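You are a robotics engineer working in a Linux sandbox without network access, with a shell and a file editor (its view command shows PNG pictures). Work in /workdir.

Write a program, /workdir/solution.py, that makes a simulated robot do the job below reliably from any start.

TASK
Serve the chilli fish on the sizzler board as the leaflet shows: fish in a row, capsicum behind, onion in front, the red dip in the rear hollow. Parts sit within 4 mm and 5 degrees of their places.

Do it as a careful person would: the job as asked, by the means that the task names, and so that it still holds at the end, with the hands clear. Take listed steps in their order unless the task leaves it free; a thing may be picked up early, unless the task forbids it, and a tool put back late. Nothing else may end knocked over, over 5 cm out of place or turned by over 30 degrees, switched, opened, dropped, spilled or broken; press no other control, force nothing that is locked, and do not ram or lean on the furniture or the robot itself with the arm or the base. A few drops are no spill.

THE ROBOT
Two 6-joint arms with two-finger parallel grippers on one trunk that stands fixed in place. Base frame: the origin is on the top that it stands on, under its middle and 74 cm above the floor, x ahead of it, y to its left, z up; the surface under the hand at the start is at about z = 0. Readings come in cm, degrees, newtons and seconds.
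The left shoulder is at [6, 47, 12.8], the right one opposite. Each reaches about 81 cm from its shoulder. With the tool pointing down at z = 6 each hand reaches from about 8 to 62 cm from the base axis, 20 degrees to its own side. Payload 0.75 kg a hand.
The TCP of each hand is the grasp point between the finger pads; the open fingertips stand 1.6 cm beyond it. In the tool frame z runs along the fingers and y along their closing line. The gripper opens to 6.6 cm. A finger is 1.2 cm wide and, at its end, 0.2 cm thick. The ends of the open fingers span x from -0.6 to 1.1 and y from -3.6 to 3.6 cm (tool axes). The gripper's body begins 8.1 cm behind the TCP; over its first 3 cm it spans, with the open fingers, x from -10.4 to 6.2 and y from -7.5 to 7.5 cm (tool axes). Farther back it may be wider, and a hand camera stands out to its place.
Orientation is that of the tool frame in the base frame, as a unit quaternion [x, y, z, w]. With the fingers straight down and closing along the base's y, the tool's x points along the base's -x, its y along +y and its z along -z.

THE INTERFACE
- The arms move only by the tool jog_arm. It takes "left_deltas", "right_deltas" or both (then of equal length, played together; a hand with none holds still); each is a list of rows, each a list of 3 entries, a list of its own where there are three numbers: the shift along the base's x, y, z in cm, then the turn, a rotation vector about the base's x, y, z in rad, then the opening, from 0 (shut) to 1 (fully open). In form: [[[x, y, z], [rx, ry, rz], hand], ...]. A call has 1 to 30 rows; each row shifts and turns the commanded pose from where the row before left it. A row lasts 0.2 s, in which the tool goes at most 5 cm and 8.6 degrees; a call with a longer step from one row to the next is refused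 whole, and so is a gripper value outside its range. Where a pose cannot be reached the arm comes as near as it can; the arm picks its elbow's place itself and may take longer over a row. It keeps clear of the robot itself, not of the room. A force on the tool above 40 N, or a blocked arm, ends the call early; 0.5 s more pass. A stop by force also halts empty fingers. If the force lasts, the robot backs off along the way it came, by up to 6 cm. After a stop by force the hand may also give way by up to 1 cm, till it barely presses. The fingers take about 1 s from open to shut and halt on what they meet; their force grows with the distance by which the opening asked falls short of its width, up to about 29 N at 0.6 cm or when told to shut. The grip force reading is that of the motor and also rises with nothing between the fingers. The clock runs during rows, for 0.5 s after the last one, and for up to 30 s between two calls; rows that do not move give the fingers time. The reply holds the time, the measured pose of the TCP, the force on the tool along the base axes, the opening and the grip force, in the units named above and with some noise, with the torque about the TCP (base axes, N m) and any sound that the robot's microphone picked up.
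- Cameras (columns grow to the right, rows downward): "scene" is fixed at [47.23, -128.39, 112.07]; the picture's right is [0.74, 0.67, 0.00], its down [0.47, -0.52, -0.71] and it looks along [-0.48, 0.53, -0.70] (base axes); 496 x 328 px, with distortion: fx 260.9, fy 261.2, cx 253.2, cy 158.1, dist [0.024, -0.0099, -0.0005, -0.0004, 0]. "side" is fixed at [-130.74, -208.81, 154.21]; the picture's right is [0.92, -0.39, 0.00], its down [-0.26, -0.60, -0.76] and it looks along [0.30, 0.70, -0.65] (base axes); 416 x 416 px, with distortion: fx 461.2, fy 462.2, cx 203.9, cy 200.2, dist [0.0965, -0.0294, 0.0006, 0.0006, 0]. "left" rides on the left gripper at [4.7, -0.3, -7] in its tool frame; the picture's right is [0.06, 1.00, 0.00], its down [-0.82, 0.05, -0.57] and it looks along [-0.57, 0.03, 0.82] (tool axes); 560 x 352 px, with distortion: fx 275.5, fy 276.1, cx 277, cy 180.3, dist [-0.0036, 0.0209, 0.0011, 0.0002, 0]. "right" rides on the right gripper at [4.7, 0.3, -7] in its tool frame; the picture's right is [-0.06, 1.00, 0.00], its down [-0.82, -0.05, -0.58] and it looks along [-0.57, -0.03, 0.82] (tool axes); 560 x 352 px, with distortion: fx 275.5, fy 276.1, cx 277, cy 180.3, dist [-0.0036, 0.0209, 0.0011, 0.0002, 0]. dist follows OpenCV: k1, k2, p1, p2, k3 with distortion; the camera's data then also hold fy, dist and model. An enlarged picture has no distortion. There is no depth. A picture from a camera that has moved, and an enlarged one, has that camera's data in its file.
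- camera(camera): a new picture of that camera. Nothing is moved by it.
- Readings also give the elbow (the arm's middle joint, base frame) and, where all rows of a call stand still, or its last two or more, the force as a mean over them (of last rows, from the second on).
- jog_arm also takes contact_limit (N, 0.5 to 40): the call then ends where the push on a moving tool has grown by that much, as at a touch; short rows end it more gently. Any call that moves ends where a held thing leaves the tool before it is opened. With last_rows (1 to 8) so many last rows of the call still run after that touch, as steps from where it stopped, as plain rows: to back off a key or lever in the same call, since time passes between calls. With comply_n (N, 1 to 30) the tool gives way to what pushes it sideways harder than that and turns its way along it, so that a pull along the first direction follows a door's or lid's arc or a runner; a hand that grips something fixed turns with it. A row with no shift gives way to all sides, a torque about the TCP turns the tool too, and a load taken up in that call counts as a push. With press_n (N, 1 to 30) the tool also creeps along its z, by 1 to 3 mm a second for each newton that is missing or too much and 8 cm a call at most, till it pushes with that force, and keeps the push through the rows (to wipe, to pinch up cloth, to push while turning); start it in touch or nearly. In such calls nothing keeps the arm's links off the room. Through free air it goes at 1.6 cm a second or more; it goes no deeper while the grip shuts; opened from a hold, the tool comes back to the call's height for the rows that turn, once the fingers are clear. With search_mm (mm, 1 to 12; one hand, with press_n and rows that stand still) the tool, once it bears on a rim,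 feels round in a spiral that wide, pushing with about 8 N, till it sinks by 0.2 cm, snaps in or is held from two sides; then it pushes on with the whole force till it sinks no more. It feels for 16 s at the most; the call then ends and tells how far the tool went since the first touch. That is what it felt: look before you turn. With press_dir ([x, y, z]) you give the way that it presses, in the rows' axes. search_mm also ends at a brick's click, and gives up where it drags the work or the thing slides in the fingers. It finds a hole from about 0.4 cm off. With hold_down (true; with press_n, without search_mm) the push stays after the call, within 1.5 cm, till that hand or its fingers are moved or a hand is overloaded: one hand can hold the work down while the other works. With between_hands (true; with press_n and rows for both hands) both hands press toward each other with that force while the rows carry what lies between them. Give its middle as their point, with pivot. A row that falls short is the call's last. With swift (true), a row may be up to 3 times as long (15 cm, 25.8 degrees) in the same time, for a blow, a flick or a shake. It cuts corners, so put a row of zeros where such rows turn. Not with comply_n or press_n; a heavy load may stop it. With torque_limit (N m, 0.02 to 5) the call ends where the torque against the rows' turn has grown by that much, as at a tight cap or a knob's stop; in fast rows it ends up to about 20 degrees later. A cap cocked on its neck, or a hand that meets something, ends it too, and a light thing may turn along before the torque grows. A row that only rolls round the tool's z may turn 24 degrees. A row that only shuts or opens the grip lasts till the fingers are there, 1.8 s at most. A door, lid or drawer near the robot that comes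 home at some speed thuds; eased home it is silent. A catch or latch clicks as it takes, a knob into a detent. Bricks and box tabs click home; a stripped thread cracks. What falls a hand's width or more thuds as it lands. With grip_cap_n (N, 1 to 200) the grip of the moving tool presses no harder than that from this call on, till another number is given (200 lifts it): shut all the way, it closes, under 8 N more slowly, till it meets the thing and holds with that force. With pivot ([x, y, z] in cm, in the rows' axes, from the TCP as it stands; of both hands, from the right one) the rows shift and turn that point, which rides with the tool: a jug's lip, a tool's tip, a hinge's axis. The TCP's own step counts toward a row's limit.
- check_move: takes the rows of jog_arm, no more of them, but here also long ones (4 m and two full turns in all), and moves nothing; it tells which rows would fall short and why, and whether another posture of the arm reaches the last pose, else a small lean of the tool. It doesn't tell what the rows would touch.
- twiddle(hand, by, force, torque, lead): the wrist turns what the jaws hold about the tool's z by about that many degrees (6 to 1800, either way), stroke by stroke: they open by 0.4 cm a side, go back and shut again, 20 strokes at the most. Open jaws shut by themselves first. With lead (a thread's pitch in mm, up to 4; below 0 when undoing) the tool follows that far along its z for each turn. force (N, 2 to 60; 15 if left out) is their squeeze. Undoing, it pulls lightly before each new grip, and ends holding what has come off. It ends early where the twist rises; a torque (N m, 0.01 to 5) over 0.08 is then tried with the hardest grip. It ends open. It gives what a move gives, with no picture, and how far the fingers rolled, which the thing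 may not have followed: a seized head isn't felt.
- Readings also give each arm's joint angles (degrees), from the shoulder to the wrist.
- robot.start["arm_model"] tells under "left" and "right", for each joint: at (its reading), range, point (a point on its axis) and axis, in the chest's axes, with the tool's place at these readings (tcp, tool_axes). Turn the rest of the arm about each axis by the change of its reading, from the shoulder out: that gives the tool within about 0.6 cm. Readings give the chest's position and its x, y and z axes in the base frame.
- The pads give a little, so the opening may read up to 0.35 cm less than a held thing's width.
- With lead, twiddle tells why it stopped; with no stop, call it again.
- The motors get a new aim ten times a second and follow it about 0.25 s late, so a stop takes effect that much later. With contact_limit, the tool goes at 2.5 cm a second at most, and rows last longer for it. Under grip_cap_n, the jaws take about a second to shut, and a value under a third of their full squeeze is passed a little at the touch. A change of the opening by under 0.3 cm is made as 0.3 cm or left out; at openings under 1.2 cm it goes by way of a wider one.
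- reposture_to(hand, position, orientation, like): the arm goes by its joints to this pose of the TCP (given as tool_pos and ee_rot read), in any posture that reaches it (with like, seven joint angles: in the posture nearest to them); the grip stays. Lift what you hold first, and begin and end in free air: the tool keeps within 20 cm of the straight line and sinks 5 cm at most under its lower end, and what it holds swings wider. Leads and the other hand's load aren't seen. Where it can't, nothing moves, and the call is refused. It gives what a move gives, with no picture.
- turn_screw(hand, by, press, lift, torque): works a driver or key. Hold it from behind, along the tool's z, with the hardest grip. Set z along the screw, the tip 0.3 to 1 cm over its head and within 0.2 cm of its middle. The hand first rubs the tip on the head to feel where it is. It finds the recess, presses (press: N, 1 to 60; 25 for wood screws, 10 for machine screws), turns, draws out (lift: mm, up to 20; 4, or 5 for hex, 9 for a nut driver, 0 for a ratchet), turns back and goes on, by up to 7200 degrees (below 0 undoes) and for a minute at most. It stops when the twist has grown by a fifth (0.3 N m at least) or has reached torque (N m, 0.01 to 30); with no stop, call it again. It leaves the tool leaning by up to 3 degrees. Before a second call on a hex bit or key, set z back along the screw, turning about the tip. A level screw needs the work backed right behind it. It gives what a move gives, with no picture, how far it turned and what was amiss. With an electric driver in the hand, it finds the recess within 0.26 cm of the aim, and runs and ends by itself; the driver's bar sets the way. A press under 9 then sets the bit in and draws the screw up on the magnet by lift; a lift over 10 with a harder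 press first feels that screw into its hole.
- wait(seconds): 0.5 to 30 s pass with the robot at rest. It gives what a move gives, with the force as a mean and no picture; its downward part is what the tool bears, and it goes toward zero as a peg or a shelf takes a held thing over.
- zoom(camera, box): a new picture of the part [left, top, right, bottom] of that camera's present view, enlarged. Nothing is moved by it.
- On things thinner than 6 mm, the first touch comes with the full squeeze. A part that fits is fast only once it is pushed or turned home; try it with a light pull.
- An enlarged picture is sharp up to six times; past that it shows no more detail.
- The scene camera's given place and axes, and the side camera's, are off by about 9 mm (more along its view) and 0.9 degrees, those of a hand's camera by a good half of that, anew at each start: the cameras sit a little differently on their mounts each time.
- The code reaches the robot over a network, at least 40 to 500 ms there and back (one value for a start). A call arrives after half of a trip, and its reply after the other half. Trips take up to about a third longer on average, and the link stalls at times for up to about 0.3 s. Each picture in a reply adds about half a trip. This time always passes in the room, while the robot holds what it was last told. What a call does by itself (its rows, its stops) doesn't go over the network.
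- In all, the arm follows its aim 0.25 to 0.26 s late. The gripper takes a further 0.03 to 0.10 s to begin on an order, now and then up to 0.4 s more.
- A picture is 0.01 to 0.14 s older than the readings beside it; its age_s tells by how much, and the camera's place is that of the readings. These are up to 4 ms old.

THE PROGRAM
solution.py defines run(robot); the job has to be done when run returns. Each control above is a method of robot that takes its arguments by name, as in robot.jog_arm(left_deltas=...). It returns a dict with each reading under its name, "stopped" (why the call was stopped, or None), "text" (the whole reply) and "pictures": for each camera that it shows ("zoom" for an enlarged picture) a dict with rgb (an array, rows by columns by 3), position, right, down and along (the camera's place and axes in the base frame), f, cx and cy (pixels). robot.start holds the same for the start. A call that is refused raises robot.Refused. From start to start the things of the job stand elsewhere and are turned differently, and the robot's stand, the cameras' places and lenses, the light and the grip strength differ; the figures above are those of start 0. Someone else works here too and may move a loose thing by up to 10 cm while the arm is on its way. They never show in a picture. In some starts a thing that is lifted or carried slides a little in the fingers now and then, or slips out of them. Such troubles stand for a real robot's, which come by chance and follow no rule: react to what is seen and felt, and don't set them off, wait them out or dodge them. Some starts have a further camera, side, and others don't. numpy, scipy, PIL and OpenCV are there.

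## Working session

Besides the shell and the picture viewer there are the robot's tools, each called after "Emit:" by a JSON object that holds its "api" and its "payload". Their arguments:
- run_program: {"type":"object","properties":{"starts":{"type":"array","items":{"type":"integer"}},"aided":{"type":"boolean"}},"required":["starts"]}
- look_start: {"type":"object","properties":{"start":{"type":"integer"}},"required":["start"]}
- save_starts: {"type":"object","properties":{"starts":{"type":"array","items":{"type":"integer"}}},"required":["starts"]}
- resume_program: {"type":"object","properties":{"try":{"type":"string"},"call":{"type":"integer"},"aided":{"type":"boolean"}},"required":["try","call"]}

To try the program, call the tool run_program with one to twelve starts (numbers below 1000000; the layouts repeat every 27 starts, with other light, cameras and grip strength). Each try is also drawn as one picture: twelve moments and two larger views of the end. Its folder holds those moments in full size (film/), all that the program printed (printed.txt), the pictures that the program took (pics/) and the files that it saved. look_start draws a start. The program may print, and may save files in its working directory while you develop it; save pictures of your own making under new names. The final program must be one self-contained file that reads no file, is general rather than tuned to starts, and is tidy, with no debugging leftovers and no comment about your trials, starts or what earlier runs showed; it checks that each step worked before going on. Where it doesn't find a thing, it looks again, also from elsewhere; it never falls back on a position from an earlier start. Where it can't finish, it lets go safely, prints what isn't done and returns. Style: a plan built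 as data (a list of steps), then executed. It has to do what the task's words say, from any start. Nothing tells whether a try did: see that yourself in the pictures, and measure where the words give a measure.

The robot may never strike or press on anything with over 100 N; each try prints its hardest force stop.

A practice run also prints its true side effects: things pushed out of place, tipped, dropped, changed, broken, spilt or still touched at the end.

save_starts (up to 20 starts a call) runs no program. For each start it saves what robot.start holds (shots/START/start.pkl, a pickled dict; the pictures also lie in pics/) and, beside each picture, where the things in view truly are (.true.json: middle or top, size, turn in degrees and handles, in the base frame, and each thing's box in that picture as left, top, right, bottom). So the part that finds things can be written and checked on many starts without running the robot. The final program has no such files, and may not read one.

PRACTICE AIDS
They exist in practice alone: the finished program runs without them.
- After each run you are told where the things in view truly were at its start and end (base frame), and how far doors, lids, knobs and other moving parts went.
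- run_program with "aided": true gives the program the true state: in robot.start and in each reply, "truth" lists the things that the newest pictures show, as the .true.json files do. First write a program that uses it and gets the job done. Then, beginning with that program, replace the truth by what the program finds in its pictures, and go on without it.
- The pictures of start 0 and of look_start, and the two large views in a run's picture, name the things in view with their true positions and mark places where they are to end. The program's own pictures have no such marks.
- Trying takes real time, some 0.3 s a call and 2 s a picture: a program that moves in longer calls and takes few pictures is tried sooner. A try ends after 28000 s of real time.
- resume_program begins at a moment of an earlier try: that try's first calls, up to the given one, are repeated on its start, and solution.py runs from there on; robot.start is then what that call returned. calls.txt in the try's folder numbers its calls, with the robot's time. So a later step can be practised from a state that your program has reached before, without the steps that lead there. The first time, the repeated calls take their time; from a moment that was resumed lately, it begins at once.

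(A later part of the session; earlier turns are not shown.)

Emit:
{"api": "run_program", "payload": {"starts": [7,8,16,18,21,24,26,9], "aided": true}}

```text
start 7: the program ran to its end; ended at 148 s after 88 calls; force stops 0; side effects: none; picture: runs/013_start7/film.png
truly, at the start (base frame, cm): wooden sizzler board middle [35.9, -1.6, 1.0], turned -92.0 degrees; black sizzler dish middle [36.6, 36.8, 1.4], turned 1.0 degrees; glazed chilli fish piece middle [27.1, -26.0, 1.6], turned -50.0 degrees; glazed chilli fish piece middle [27.2, -34.7, 1.6], turned 15.0 degrees; glazed chilli fish piece middle [27.3, -44.6, 1.6], turned 166.0 degrees; glazed chilli fish piece middle [34.3, -28.5, 1.6], turned 10.0 degrees; glazed chilli fish piece middle [33.5, -37.6, 1.6], turned 83.0 degrees; capsicum chunk middle [40.7, -31.2, 1.3], turned 8.0 degrees; capsicum chunk middle [42.7, -49.1, 0.9], turned -116.0 degrees; red onion chunk middle [49.4, -31.1, 1.3], turned 59.0 degrees; red onion chunk middle [49.7, -38.2, 1.3], turned -15.0 degrees; glass of chilli dip middle [46.6, 25.5, 2.1], turned -89.0 degrees; glass of soy dip middle [37.6, 25.3, 2.1], turned -89.0 degrees; black handled serving spoon middle [42.0, -43.3, 1.1], turned -180.0 degrees; white food tray middle [37.5, -35.5, 0.7], turned -90.0 degrees; sizzler leaflet middle [64.1, 1.1, 13.3], turned -91.0 degrees
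truly, at the end (base frame, cm): wooden sizzler board middle [35.9, -1.6, 1.0], turned -92.0 degrees; black sizzler dish middle [36.6, 36.8, 1.4], turned 1.0 degrees; glazed chilli fish piece middle [27.1, -26.0, 1.6], turned -50.0 degrees; glazed chilli fish piece middle [27.2, -34.7, 1.6], turned 15.0 degrees; glazed chilli fish piece middle [27.3, -44.6, 1.6], turned 166.0 degrees; glazed chilli fish piece middle [34.3, -28.5, 1.6], turned 10.0 degrees; glazed chilli fish piece middle [33.5, -37.6, 1.6], turned 83.0 degrees; capsicum chunk middle [40.7, -31.2, 1.3], turned 8.0 degrees; capsicum chunk middle [42.7, -49.1, 0.9], turned -116.0 degrees; red onion chunk middle [49.4, -31.1, 1.3], turned 59.0 degrees; red onion chunk middle [49.7, -38.2, 1.3], turned -15.0 degrees; glass of chilli dip middle [46.6, 25.5, 2.1], turned -89.0 degrees; glass of soy dip middle [37.6, 25.3, 2.1], turned -89.0 degrees; lime half middle [28.3, 25.1, 1.5], turned -89.0 degrees; black handled serving spoon middle [42.0, -43.3, 1.1], turned -180.0 degrees; grey serving tray middle [36.7, 33.2, 0.7], turned -89.0 degrees

start 8: the program ran to its end; ended at 118 s after 88 calls; force stops 0; side effects: none; picture: runs/013_start8/film.png
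truly, at the start (base frame, cm): wooden sizzler board middle [30.1, -2.9, 1.0], turned -92.0 degrees; black sizzler dish middle [33.6, 38.7, 1.4], turned -10.0 degrees; glazed chilli fish piece middle [22.0, -28.3, 1.6], turned -10.0 degrees; glazed chilli fish piece middle [22.2, -34.7, 1.6], turned 15.0 degrees; glazed chilli fish piece middle [22.0, -41.3, 1.6], turned -20.0 degrees; glazed chilli fish piece middle [29.3, -28.5, 1.6], turned 10.0 degrees; glazed chilli fish piece middle [29.5, -35.0, 1.6], turned -5.0 degrees; capsicum chunk middle [42.9, -35.5, 1.3], turned 78.0 degrees; capsicum chunk middle [33.5, -49.2, 0.9], turned -109.0 degrees; red onion chunk middle [35.3, -25.4, 1.3], turned -151.0 degrees; red onion chunk middle [36.9, -35.2, 1.3], turned 178.0 degrees; glass of chilli dip middle [41.2, 25.6, 2.1], turned -100.0 degrees; glass of soy dip middle [32.4, 27.2, 2.1], turned -100.0 degrees; lime half middle [23.2, 28.8, 1.5], turned -100.0 degrees; black handled serving spoon middle [37.0, -43.3, 1.1], turned -180.0 degrees; white food tray middle [32.5, -35.5, 0.7], turned -90.0 degrees
truly, at the end (base frame, cm): wooden sizzler board middle [30.1, -2.9, 1.0], turned -92.0 degrees; black sizzler dish middle [33.6, 38.7, 1.4], turned -10.0 degrees; glazed chilli fish piece middle [22.0, -28.3, 1.6], turned -10.0 degrees; glazed chilli fish piece middle [22.2, -34.7, 1.6], turned 15.0 degrees; glazed chilli fish piece middle [22.0, -41.3, 1.6], turned -20.0 degrees; glazed chilli fish piece middle [29.3, -28.5, 1.6], turned 10.0 degrees; glazed chilli fish piece middle [29.5, -35.0, 1.6], turned -5.0 degrees; capsicum chunk middle [42.9, -35.5, 1.3], turned 78.0 degrees; capsicum chunk middle [33.5, -49.2, 0.9], turned -109.0 degrees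; red onion chunk middle [35.3, -25.4, 1.3], turned -151.0 degrees; red onion chunk middle [36.9, -35.2, 1.3], turned 178.0 degrees; glass of chilli dip middle [41.2, 25.6, 2.1], turned -100.0 degrees; glass of soy dip middle [32.4, 27.2, 2.1], turned -100.0 degrees; lime half middle [23.2, 28.8, 1.5], turned -100.0 degrees; black handled serving spoon middle [37.0, -43.3, 1.1], turned -180.0 degrees; grey serving tray middle [33.0, 35.1, 0.7], turned -100.0 degrees

start 16: the program ran to its end; ended at 152 s after 88 calls; force stops 0; side effects: none; picture: runs/013_start16/film.png
truly, at the start (base frame, cm): wooden sizzler board middle [33.8, 3.0, 1.0], turned -97.0 degrees; black sizzler dish middle [37.5, 40.1, 1.4], turned 0.0 degrees; glazed chilli fish piece middle [26.7, -21.3, 1.6], turned 93.0 degrees; glazed chilli fish piece middle [26.5, -28.9, 1.6], turned 20.0 degrees; glazed chilli fish piece middle [27.0, -36.3, 1.6], turned -20.0 degrees; glazed chilli fish piece middle [38.9, -21.4, 1.6], turned -52.0 degrees; glazed chilli fish piece middle [34.5, -30.0, 1.6], turned -5.0 degrees; capsicum chunk middle [46.6, -20.8, 1.3], turned 121.0 degrees; capsicum chunk middle [41.0, -29.5, 1.3], turned -100.0 degrees; red onion chunk middle [46.1, -28.6, 1.3], turned 107.0 degrees; red onion chunk middle [45.8, -44.1, 0.9], turned -22.0 degrees; glass of chilli dip middle [47.3, 28.6, 2.1], turned -90.0 degrees; glass of soy dip middle [38.3, 28.6, 2.1], turned -90.0 degrees; lime half middle [29.0, 28.6, 1.5], turned -90.0 degrees; black handled serving spoon middle [42.0, -38.3, 1.1], turned -180.0 degrees; white food tray middle [37.5, -30.5, 0.7], turned -90.0 degrees
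truly, at the end (base frame, cm): wooden sizzler board middle [33.8, 3.0, 1.0], turned -97.0 degrees; black sizzler dish middle [37.5, 40.1, 1.4], turned 0.0 degrees; glazed chilli fish piece middle [26.7, -21.3, 1.6], turned 93.0 degrees; glazed chilli fish piece middle [26.5, -28.9, 1.6], turned 20.0 degrees; glazed chilli fish piece middle [27.0, -36.3, 1.6], turned -20.0 degrees; glazed chilli fish piece middle [38.9, -21.4, 1.6], turned -52.0 degrees; glazed chilli fish piece middle [34.5, -30.0, 1.6], turned -5.0 degrees; capsicum chunk middle [41.0, -29.5, 1.3], turned -100.0 degrees; red onion chunk middle [46.1, -28.6, 1.3], turned 107.0 degrees; red onion chunk middle [45.8, -44.1, 0.9], turned -22.0 degrees; glass of chilli dip middle [47.3, 28.6, 2.1], turned -90.0 degrees; glass of soy dip middle [38.3, 28.6, 2.1], turned -90.0 degrees; lime half middle [29.0, 28.6, 1.5], turned -90.0 degrees; black handled serving spoon middle [42.0, -38.3, 1.1], turned -180.0 degrees; grey serving tray middle [37.5, 36.5, 0.7], turned -90.0 degrees; white food tray middle [37.5, -30.5, 0.7], turned -90.0 degrees

start 18: the program ran to its end; ended at 130 s after 88 calls; force stops 0; side effects: none; picture: runs/013_start18/film.png
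truly, at the start (base frame, cm): wooden sizzler board middle [35.0, 7.4, 1.0], turned -88.0 degrees; black sizzler dish middle [38.0, 47.3, 1.4], turned 0.0 degrees; glazed chilli fish piece middle [27.0, -18.3, 1.6], turned -10.0 degrees; glazed chilli fish piece middle [36.7, -39.1, 1.2], turned -178.0 degrees; glazed chilli fish piece middle [30.3, -39.2, 1.2], turned -168.0 degrees; glazed chilli fish piece middle [34.3, -18.5, 1.6], turned 10.0 degrees; glazed chilli fish piece middle [34.5, -25.0, 1.6], turned -5.0 degrees; capsicum chunk middle [42.9, -27.1, 1.3], turned 12.0 degrees; capsicum chunk middle [26.3, -33.0, 1.3], turned -86.0 degrees; red onion chunk middle [47.5, -18.0, 1.3], turned -75.0 degrees; red onion chunk middle [49.6, -27.5, 1.3], turned 10.0 degrees; glass of chilli dip middle [47.9, 35.8, 2.1], turned -90.0 degrees; glass of soy dip middle [38.9, 35.8, 2.1], turned -90.0 degrees; black handled serving spoon middle [42.0, -33.3, 1.1], turned -180.0 degrees; sizzler leaflet middle [63.5, 8.0, 13.3], turned -90.0 degrees; white food tray middle [37.5, -25.5, 0.7], turned -90.0 degrees
truly, at the end (base frame, cm): wooden sizzler board middle [35.0, 7.4, 1.0], turned -88.0 degrees; black sizzler dish middle [38.0, 47.3, 1.4], turned 0.0 degrees; glazed chilli fish piece middle [27.0, -18.3, 1.6], turned -10.0 degrees; glazed chilli fish piece middle [36.7, -39.1, 1.2], turned -178.0 degrees; glazed chilli fish piece middle [30.3, -39.2, 1.2], turned -168.0 degrees; glazed chilli fish piece middle [34.3, -18.5, 1.6], turned 10.0 degrees; glazed chilli fish piece middle [34.5, -25.0, 1.6], turned -5.0 degrees; capsicum chunk middle [42.9, -27.1, 1.3], turned 12.0 degrees; capsicum chunk middle [26.3, -33.0, 1.3], turned -86.0 degrees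; red onion chunk middle [47.5, -18.0, 1.3], turned -75.0 degrees; red onion chunk middle [49.6, -27.5, 1.3], turned 10.0 degrees; glass of chilli dip middle [47.9, 35.8, 2.1], turned -90.0 degrees; glass of soy dip middle [38.9, 35.8, 2.1], turned -90.0 degrees; lime half middle [29.6, 35.8, 1.5], turned -90.0 degrees; black handled serving spoon middle [42.0, -33.3, 1.1], turned -180.0 degrees; grey serving tray middle [38.0, 43.7, 0.7], turned -90.0 degrees

start 21: the program ran to its end; ended at 125 s after 88 calls; force stops 0; side effects: none; picture: runs/013_start21/film.png
truly, at the start (base frame, cm): wooden sizzler board middle [38.3, 3.0, 1.0], turned -88.0 degrees; black sizzler dish middle [36.6, 42.4, 1.4], turned -1.0 degrees; glazed chilli fish piece middle [27.0, -23.3, 1.6], turned -10.0 degrees; glazed chilli fish piece middle [32.5, -30.2, 1.6], turned -37.0 degrees; glazed chilli fish piece middle [28.5, -38.8, 1.6], turned 71.0 degrees; glazed chilli fish piece middle [34.3, -23.5, 1.6], turned 10.0 degrees; glazed chilli fish piece middle [48.7, -30.4, 1.6], turned 52.0 degrees; capsicum chunk middle [42.5, -25.4, 1.3], turned -39.0 degrees; capsicum chunk middle [39.7, -31.7, 1.3], turned 97.0 degrees; red onion chunk middle [49.7, -21.2, 1.3], turned 153.0 degrees; red onion chunk middle [43.3, -44.1, 0.9], turned -135.0 degrees; glass of chilli dip middle [46.2, 30.8, 2.1], turned -91.0 degrees; glass of soy dip middle [37.2, 30.9, 2.1], turned -91.0 degrees; lime half middle [27.9, 31.0, 1.5], turned -91.0 degrees; black handled serving spoon middle [42.0, -38.3, 1.1], turned -180.0 degrees; white food tray middle [37.5, -30.5, 0.7], turned -90.0 degrees
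truly, at the end (base frame, cm): wooden sizzler board middle [38.3, 3.0, 1.0], turned -88.0 degrees; black sizzler dish middle [36.6, 42.4, 1.4], turned -1.0 degrees; glazed chilli fish piece middle [27.0, -23.3, 1.6], turned -10.0 degrees; glazed chilli fish piece middle [32.5, -30.2, 1.6], turned -37.0 degrees; glazed chilli fish piece middle [28.5, -38.8, 1.6], turned 71.0 degrees; glazed chilli fish piece middle [34.3, -23.5, 1.6], turned 10.0 degrees; glazed chilli fish piece middle [48.7, -30.4, 1.6], turned 52.0 degrees; capsicum chunk middle [42.5, -25.4, 1.3], turned -39.0 degrees; capsicum chunk middle [39.7, -31.7, 1.3], turned 97.0 degrees; red onion chunk middle [49.7, -21.2, 1.3], turned 153.0 degrees; red onion chunk middle [43.3, -44.1, 0.9], turned -135.0 degrees; glass of chilli dip middle [46.2, 30.8, 2.1], turned -91.0 degrees; glass of soy dip middle [37.2, 30.9, 2.1], turned -91.0 degrees; lime half middle [27.9, 31.0, 1.5], turned -91.0 degrees; black handled serving spoon middle [42.0, -38.3, 1.1], turned -180.0 degrees; grey serving tray middle [36.5, 38.8, 0.7], turned -91.0 degrees

start 24: the program ran to its end; ended at 135 s after 88 calls; force stops 0; side effects: none; picture: runs/013_start24/film.png
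truly, at the start (base frame, cm): wooden sizzler board middle [33.9, 12.8, 1.0], turned -92.0 degrees; black sizzler dish middle [37.5, 50.1, 1.4], turned 0.0 degrees; glazed chilli fish piece middle [27.0, -13.3, 1.6], turned -10.0 degrees; glazed chilli fish piece middle [27.2, -19.7, 1.6], turned 15.0 degrees; glazed chilli fish piece middle [27.0, -26.3, 1.6], turned -20.0 degrees; glazed chilli fish piece middle [33.9, -16.1, 1.6], turned -116.0 degrees; glazed chilli fish piece middle [32.6, -34.4, 1.2], turned -36.0 degrees; capsicum chunk middle [41.0, -13.0, 1.3], turned -75.0 degrees; capsicum chunk middle [41.0, -19.5, 1.3], turned -100.0 degrees; red onion chunk middle [47.5, -13.0, 1.3], turned -75.0 degrees; red onion chunk middle [47.5, -19.5, 1.3], turned -100.0 degrees; glass of chilli dip middle [47.3, 38.6, 2.1], turned -90.0 degrees; glass of soy dip middle [38.3, 38.6, 2.1], turned -90.0 degrees; lime half middle [29.0, 38.6, 1.5], turned -90.0 degrees; black handled serving spoon middle [42.0, -28.3, 1.1], turned -180.0 degrees; white food tray middle [37.5, -20.5, 0.7], turned -90.0 degrees
truly, at the end (base frame, cm): wooden sizzler board middle [33.9, 12.8, 1.0], turned -92.0 degrees; black sizzler dish middle [37.5, 50.1, 1.4], turned 0.0 degrees; glazed chilli fish piece middle [27.0, -13.3, 1.6], turned -10.0 degrees; glazed chilli fish piece middle [27.2, -19.7, 1.6], turned 15.0 degrees; glazed chilli fish piece middle [27.0, -26.3, 1.6], turned -20.0 degrees; glazed chilli fish piece middle [33.9, -16.1, 1.6], turned -116.0 degrees; glazed chilli fish piece middle [32.6, -34.4, 1.2], turned -36.0 degrees; capsicum chunk middle [41.0, -13.0, 1.3], turned -75.0 degrees; capsicum chunk middle [41.0, -19.5, 1.3], turned -100.0 degrees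; red onion chunk middle [47.5, -13.0, 1.3], turned -75.0 degrees; red onion chunk middle [47.5, -19.5, 1.3], turned -100.0 degrees; glass of chilli dip middle [47.3, 38.6, 2.1], turned -90.0 degrees; glass of soy dip middle [38.3, 38.6, 2.1], turned -90.0 degrees; lime half middle [29.0, 38.6, 1.5], turned -90.0 degrees; black handled serving spoon middle [42.0, -28.3, 1.1], turned -180.0 degrees; yellow napkin middle [36.1, -46.0, 0.6], its own corners [[28.6, -45.8, 0.1], [18.4, -55.4, 0.2], [37.1, -39.8, 0.2], [55.5, -39.3, 0.9]], 54% lying open

start 26: the program ran to its end; ended at 135 s after 88 calls; force stops 0; side effects: none; picture: runs/013_start26/film.png
truly, at the start (base frame, cm): wooden sizzler board middle [36.2, 13.8, 1.0], turned -88.0 degrees; black sizzler dish middle [37.6, 52.1, 1.4], turned -4.0 degrees; glazed chilli fish piece middle [27.1, -17.0, 1.6], turned -4.0 degrees; glazed chilli fish piece middle [28.0, -23.3, 1.6], turned 21.0 degrees; glazed chilli fish piece middle [29.4, -31.2, 1.6], turned -97.0 degrees; glazed chilli fish piece middle [33.6, -14.9, 1.6], turned -106.0 degrees; glazed chilli fish piece middle [35.3, -22.8, 1.6], turned 1.0 degrees; capsicum chunk middle [41.0, -15.1, 1.3], turned -69.0 degrees; capsicum chunk middle [41.7, -21.6, 1.3], turned -94.0 degrees; red onion chunk middle [47.4, -14.4, 1.3], turned -69.0 degrees; red onion chunk middle [48.1, -20.9, 1.3], turned -94.0 degrees; glass of chilli dip middle [46.5, 39.8, 2.1], turned -94.0 degrees; glass of soy dip middle [37.5, 40.5, 2.1], turned -94.0 degrees; lime half middle [28.3, 41.2, 1.5], turned -94.0 degrees; black handled serving spoon middle [44.6, -33.4, 1.3], turned 161.0 degrees; white food tray middle [38.3, -23.0, 0.7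], turned -84.0 degrees
truly, at the end (base frame, cm): wooden sizzler board middle [36.2, 13.8, 1.0], turned -88.0 degrees; black sizzler dish middle [37.6, 52.1, 1.4], turned -4.0 degrees; glazed chilli fish piece middle [27.1, -17.0, 1.6], turned -4.0 degrees; glazed chilli fish piece middle [28.0, -23.3, 1.6], turned 21.0 degrees; glazed chilli fish piece middle [29.4, -31.2, 1.6], turned -97.0 degrees; glazed chilli fish piece middle [33.6, -14.9, 1.6], turned -106.0 degrees; glazed chilli fish piece middle [35.3, -22.8, 1.6], turned 1.0 degrees; capsicum chunk middle [41.0, -15.1, 1.3], turned -69.0 degrees; capsicum chunk middle [41.7, -21.6, 1.3], turned -94.0 degrees; red onion chunk middle [47.4, -14.4, 1.3], turned -69.0 degrees; red onion chunk middle [48.1, -20.9, 1.3], turned -94.0 degrees; glass of chilli dip middle [46.5, 39.8, 2.1], turned -94.0 degrees; glass of soy dip middle [37.5, 40.5, 2.1], turned -94.0 degrees; lime half middle [28.3, 41.2, 1.5], turned -94.0 degrees; black handled serving spoon middle [44.6, -33.4, 1.3], turned 161.0 degrees; yellow napkin middle [36.1, -46.0, 0.6], its own corners [[28.6, -45.8, 0.1], [18.4, -55.4, 0.2], [37.1, -39.8, 0.2], [55.5, -39.3, 0.9]], 54% lying open

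start 9: the program ran to its end; ended at 143 s after 86 calls; force stops 0; side effects: none; picture: runs/013_start9/film.png
truly, at the start (base frame, cm): wooden sizzler board middle [35.2, 3.7, 1.0], turned -85.0 degrees; black sizzler dish middle [38.6, 45.0, 1.4], turned -11.0 degrees; glazed chilli fish piece middle [38.8, -37.2, 1.6], turned 37.0 degrees; glazed chilli fish piece middle [27.2, -29.7, 1.6], turned 15.0 degrees; glazed chilli fish piece middle [27.8, -21.0, 1.6], turned 15.0 degrees; glazed chilli fish piece middle [34.3, -23.5, 1.6], turned 10.0 degrees; glazed chilli fish piece middle [34.5, -30.0, 1.6], turned -5.0 degrees; capsicum chunk middle [42.3, -21.2, 1.3], turned 125.0 degrees; red onion chunk middle [42.4, -29.9, 1.3], turned 134.0 degrees; red onion chunk middle [47.5, -29.5, 1.3], turned -100.0 degrees; glass of chilli dip middle [46.1, 31.8, 2.1], turned -101.0 degrees; glass of soy dip middle [37.2, 33.5, 2.1], turned -101.0 degrees; lime half middle [28.1, 35.3, 1.5], turned -101.0 degrees; black handled serving spoon middle [47.7, -43.7, 0.7], turned 179.0 degrees; white food tray middle [37.5, -30.5, 0.7], turned -90.0 degrees; sizzler leaflet middle [62.2, 4.0, 13.3], turned -90.0 degrees
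truly, at the end (base frame, cm): wooden sizzler board middle [35.2, 3.7, 1.0], turned -85.0 degrees; black sizzler dish middle [38.6, 45.0, 1.4], turned -11.0 degrees; glazed chilli fish piece middle [38.8, -37.2, 1.6], turned 37.0 degrees; glazed chilli fish piece middle [27.2, -29.7, 1.6], turned 15.0 degrees; glazed chilli fish piece middle [27.8, -21.0, 1.6], turned 15.0 degrees; glazed chilli fish piece middle [34.3, -23.5, 1.6], turned 10.0 degrees; glazed chilli fish piece middle [34.5, -30.0, 1.6], turned -5.0 degrees; capsicum chunk middle [30.8, -36.4, 1.3], turned -91.0 degrees; red onion chunk middle [42.4, -29.9, 1.3], turned 134.0 degrees; red onion chunk middle [47.5, -29.5, 1.3], turned -100.0 degrees; glass of chilli dip middle [46.1, 31.8, 2.1], turned -101.0 degrees; glass of soy dip middle [37.2, 33.5, 2.1], turned -101.0 degrees; lime half middle [28.1, 35.3, 1.5], turned -101.0 degrees; black handled serving spoon middle [47.7, -43.7, 0.7], turned 179.0 degrees; grey serving tray middle [37.9, 41.5, 0.7], turned -101.0 degrees; white food tray middle [37.5, -30.5, 0.7], turned -90.0 degrees
```

```bash
cd /workdir; ls; ls src dev runs; wc -l src/*.py dev/*.py; cat src/10_geom.py src/20_arm.py
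```

```text
__pycache__
dev
pics
runs
shots
solution.py
src
start0
tab.py
dev:
a1.py
a2.py
a3.py
a4.py
a5.py
a6.py
a7.py
a8.py
an.py
arm1.py
b1.py
b2.py
b3.py
b4.py
b5.py
b6.py
b7.py
b8.py
bad66.npy
base0.py
cams7.pkl
exp.py
fish.npy
fitshape.py
kin0.py
leaf.npy
lib.py
log.py
mk.sh
mont.py
mounts.pkl
rect.py
stitch.py

runs:
002_start1
004_start0
005_start0
006_start25
007_start25
008_start1
008_start18
008_start7
008_start8
009_start25
010_start25
011_start25
012_start25
013_start16
013_start18
013_start21
013_start24
013_start26
013_start7
013_start8
013_start9

src:
10_geom.py
20_arm.py
30_view.py
40_shapes.py
45_sight.py
50_calib.py
   83 src/10_geom.py
  157 src/20_arm.py
  169 src/30_view.py
  180 src/40_shapes.py
   95 src/45_sight.py
   68 src/50_calib.py
   23 dev/a1.py
   12 dev/a2.py
   12 dev/a3.py
   86 dev/a4.py
   50 dev/a5.py
   24 dev/a6.py
   12 dev/a7.py
   16 dev/a8.py
   64 dev/an.py
  121 dev/arm1.py
    5 dev/b1.py
   29 dev/b2.py
   17 dev/b3.py
   23 dev/b4.py
   25 dev/b5.py
   18 dev/b6.py
   33 dev/b7.py
   30 dev/b8.py
   20 dev/base0.py
   62 dev/exp.py
   27 dev/fitshape.py
   27 dev/kin0.py
   42 dev/lib.py
   16 dev/log.py
   16 dev/mont.py
   43 dev/rect.py
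   13 dev/stitch.py
 1618 total
import collections
import copy

import cv2
import numpy as np
from scipy import ndimage
from scipy.spatial import ConvexHull, cKDTree
from scipy.spatial.transform import Rotation


# ------------------------------------------------------------------ geometry
# Poses are 4 x 4 matrices in cm; yaws are in degrees.

UP = np.array([0.0, 0.0, 1.0])
DOWN = np.diag([-1.0, 1.0, -1.0])


def turn(rotvec):
    return cv2.Rodrigues(np.asarray(rotvec, float))[0]


def rotvec_of(matrix):
    return Rotation.from_matrix(matrix[:3, :3]).as_rotvec()


def pose(position=(0, 0, 0), rotation=np.eye(3)):
    result = np.eye(4)
    result[:3, :3], result[:3, 3] = rotation, position
    return result


def flat(x=0.0, y=0.0, z=0.0, yaw=0.0):
    """The pose of something that stands level."""
    return pose((x, y, z), turn(UP * np.radians(yaw)))


def nudge(step):
    """The pose for a shift and a rotation vector (rad), six numbers in all."""
    return pose(step[:3], turn(step[3:]))


def inverse(frame):
    return pose(-frame[:3, :3].T @ frame[:3, 3], frame[:3, :3].T)


def place(frame, points):
    return np.asarray(points, float) @ frame[:3, :3].T + frame[:3, 3]


def moved(frame, shift):
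    return pose(frame[:3, 3] + shift, frame[:3, :3])


def shifted(frame, step):
    """A pose moved by a shift and a rotation vector about its origin, both along the base axes."""
    return pose(frame[:3, 3] + step[:3], turn(step[3:]) @ frame[:3, :3])


def yaw_of(frame):
    return np.degrees(np.arctan2(frame[1, 0] - frame[0, 1], frame[0, 0] + frame[1, 1]))


def tilt_of(frame):
    return np.degrees(np.arccos(np.clip(frame[2, 2], -1, 1)))


def wrap(angle, period=360.0):
    return (angle + period / 2) % period - period / 2


def unit(vectors):
    return vectors / (np.linalg.norm(vectors, axis=-1, keepdims=True) + 1e-12)


def at_height(points, z):
    return np.c_[points, np.zeros(len(points)) + z]


def tool_pose(position, yaw=0.0, lean=0.0):
    """Fingers down, the camera looking toward yaw; lean tips the fingers that way."""
    return pose(position, turn(UP * np.radians(yaw)) @ turn([0, -np.radians(lean), 0]) @ DOWN)


# ------------------------------------------------------------------ the arms

JOINTS = [0, 1, 3, 4, 5, 6]
DEAD_BAND = np.radians([0.12, 0.95, 0.42, 0.08, 0.12, 0.15])
FULL_GAP = 6.6
STILL = [[0, 0, 0], [0, 0, 0]]


class Trouble(Exception):
    """A step did not work; the message says why."""


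def offset(frame, goal):
    """Shift and rotation vector from one pose to another, along the base axes."""
    return np.r_[goal[:3, 3] - frame[:3, 3], cv2.Rodrigues(goal[:3, :3] @ frame[:3, :3].T)[0].ravel()]


def camera_pose(picture):
    axes = np.transpose([picture["right"], picture["down"], picture["along"]])
    return pose(picture["position"], Rotation.from_matrix(axes).as_matrix())


class Arm:
    """One arm. Its joint angles q and its pose are the readings corrected by the calibrated bias."""

    def __init__(self, robot, side):
        self.robot, self.side = robot, side
        self.sign = 1 if side == "left" else -1
        model = robot.start["arm_model"][side]
        chest = np.array(robot.start["chest position"], float)
        self.rest = np.radians(model["at"])[JOINTS]
        self.range = np.radians(model["range"])[JOINTS]
        self.points = np.array(model["point"])[JOINTS] + chest
        self.axes = unit(np.array(model["axis"], float)[JOINTS])
        self.tool = pose(model["tcp"] + chest, Rotation.from_matrix(np.transpose(model["tool_axes"])).as_matrix())
        self.shoulder = self.points[1]
        self.bias = np.zeros(6)
        self.lag = np.zeros(6)
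        self.grip = 1.0
        self.read(robot.start)
        self.given_mount = inverse(self.pose) @ camera_pose(robot.start["pictures"][side])
        self.mount = self.given_mount

    def forward(self, q):
        """The tool's pose, and a point and the axis of each joint."""
        frame, points, axes = np.eye(4), [], []
        for point, axis, angle in zip(self.points, self.axes, q - self.rest):
            points.append(frame[:3, :3] @ point + frame[:3, 3])
            axes.append(frame[:3, :3] @ axis)
            rotation = turn(axis * angle)
            frame = frame @ pose(point - rotation @ point, rotation)
        return frame @ self.tool, np.array(points), np.array(axes)

    def solve(self, goal, q, margin=0.07):
        """Joint angles for a pose, and whether they reach it clear of the joints' limits."""
        q = np.array(q, float)
        for _ in range(40):
            frame, points, axes = self.forward(q)
            error = offset(frame, goal) * [1, 1, 1, 20, 20, 20]
            if np.abs(error).max() < 1e-3:
                break
            jacobian = np.vstack([np.cross(axes, frame[:3, 3] - points).T, 20 * axes.T])
            step = np.linalg.solve(jacobian.T @ jacobian + 0.05 * np.eye(6), jacobian.T @ error)
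            q += step * min(1, 0.3 / np.abs(step).max())
        room = np.minimum(q - self.range[:, 0], self.range[:, 1] - q) - margin * np.array([1, 1, 3, 1, 1, 1])
        return q, room.min() > 0 and np.abs(error).max() < 0.01

    def bearing(self, position):
        return np.degrees(np.arctan2(position[1] - self.shoulder[1], position[0] - self.shoulder[0]))

    def heading(self, frame):
        """The tool's yaw, counted the way round that the wrist can turn."""
        bearing = self.bearing(frame[:3, 3])
        return bearing + wrap(yaw_of(frame @ pose(rotation=DOWN)) - bearing)

    def reaches(self, goal):
        bearing = self.bearing(goal[:3, 3])
        roll = self.sign * (self.heading(goal) - bearing)
        return self.solve(goal, np.radians([-self.sign * bearing, 20, 80, 0, 80, roll]), 0.12)[1]

    def read(self, reply):
        side = self.side
        read = pose(reply[side + "_tool_pos"], Rotation.from_quat(reply[side + "_ee_rot"]).as_matrix())
        self.reading = self.solve(read, np.radians(reply[side + "_joint angles"])[JOINTS])[0]
        self.gap = reply[side + "_finger_gap"]
        self.force = np.array(reply[side + "_contact_force"])
        self.reply = reply

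    @property
    def q(self):
        return self.reading + self.bias

    @property
    def pose(self):
        return self.forward(self.q)[0]

    def path(self, goal, step):
        """Joint angles along the straight way to a pose, or None if it leaves the arm's reach."""
        ends = self.pose, goal
        spots = [frame[:3, 3] for frame in ends]
        yaws = [self.heading(frame) for frame in ends]
        leans = [rotvec_of(frame[:3, :3] @ tool_pose(UP, yaw)[:3, :3].T) for frame, yaw in zip(ends, yaws)]
        angle = abs(yaws[1] - yaws[0]) + np.degrees(np.linalg.norm(leans[1] - leans[0]))
        count = int(np.ceil(max(np.linalg.norm(spots[1] - spots[0]) / step, angle / min(6.0, 4 * step), 1)))
        q, result = self.q, []
        for share in np.arange(1, count + 1) / count:
            spot, yaw, lean = (a + share * (b - a) for a, b in (spots, yaws, leans))
            q, reached = self.solve(pose(spot, turn(lean) @ tool_pose(UP, yaw)[:3, :3]), q, 0.01)
            if not reached:
                return None
            result.append(q)
        return result

    def send(self, rows, **options):
        reply = self.robot.jog_arm(**{self.side + "_deltas": rows}, **options)
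        self.read(reply)
        return reply["stopped"]

    def follow(self, path, **options):
        """Plays a joint path, leading each joint by its friction. Tells why it was stopped, if it was."""
        before, lag = self.reading, self.lag
        aim, rows = before + lag, []
        for q in np.array(path) - self.bias:
            push = np.clip((q - before) / np.radians(0.08), -1, 1)
            lag = lag + np.abs(push) * (np.sign(push) * DEAD_BAND - lag)
            step = offset(self.forward(aim)[0], self.forward(q + lag)[0])
            pieces = int(max(np.linalg.norm(step[:3]) / 4.8, np.linalg.norm(step[3:]) / 0.145)) + 1
            rows += [[list(step[:3] / pieces), list(step[3:] / pieces), self.grip]] * pieces
            aim, before = q + lag, q
        rows.append(STILL + [self.grip])
        stopped = None
        while rows and not stopped:
            stopped = self.send(rows[:30], **options)
            rows = rows[30:]
        self.lag = np.zeros(6) if stopped else np.clip(aim - self.reading, -DEAD_BAND, DEAD_BAND)
        return stopped

    def go(self, goal, step=3.0, within=None, tries=6):
        """Moves straight to a pose, by step cm a row; with within, goes on till it is that near."""
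        for _ in range(tries):
            path = self.path(goal, step)
            if path is None:
                raise Trouble("a pose is out of the %s arm's reach" % self.side)
            stopped = self.follow(path)
            if stopped:
                raise Trouble("the %s arm was stopped (%s)" % (self.side, stopped))
            if within is None or np.abs(offset(self.pose, goal) * [1, 1, 1, 8, 8, 8]).max() < within:
                return

    def set_gap(self, gap, **options):
        self.grip = float(np.clip(gap / FULL_GAP, 0, 1))
        self.send([STILL + [self.grip]] * 2, **options)

    def look(self):
        return View(self.robot.camera(camera=self.side)["pictures"][self.side], self)
```

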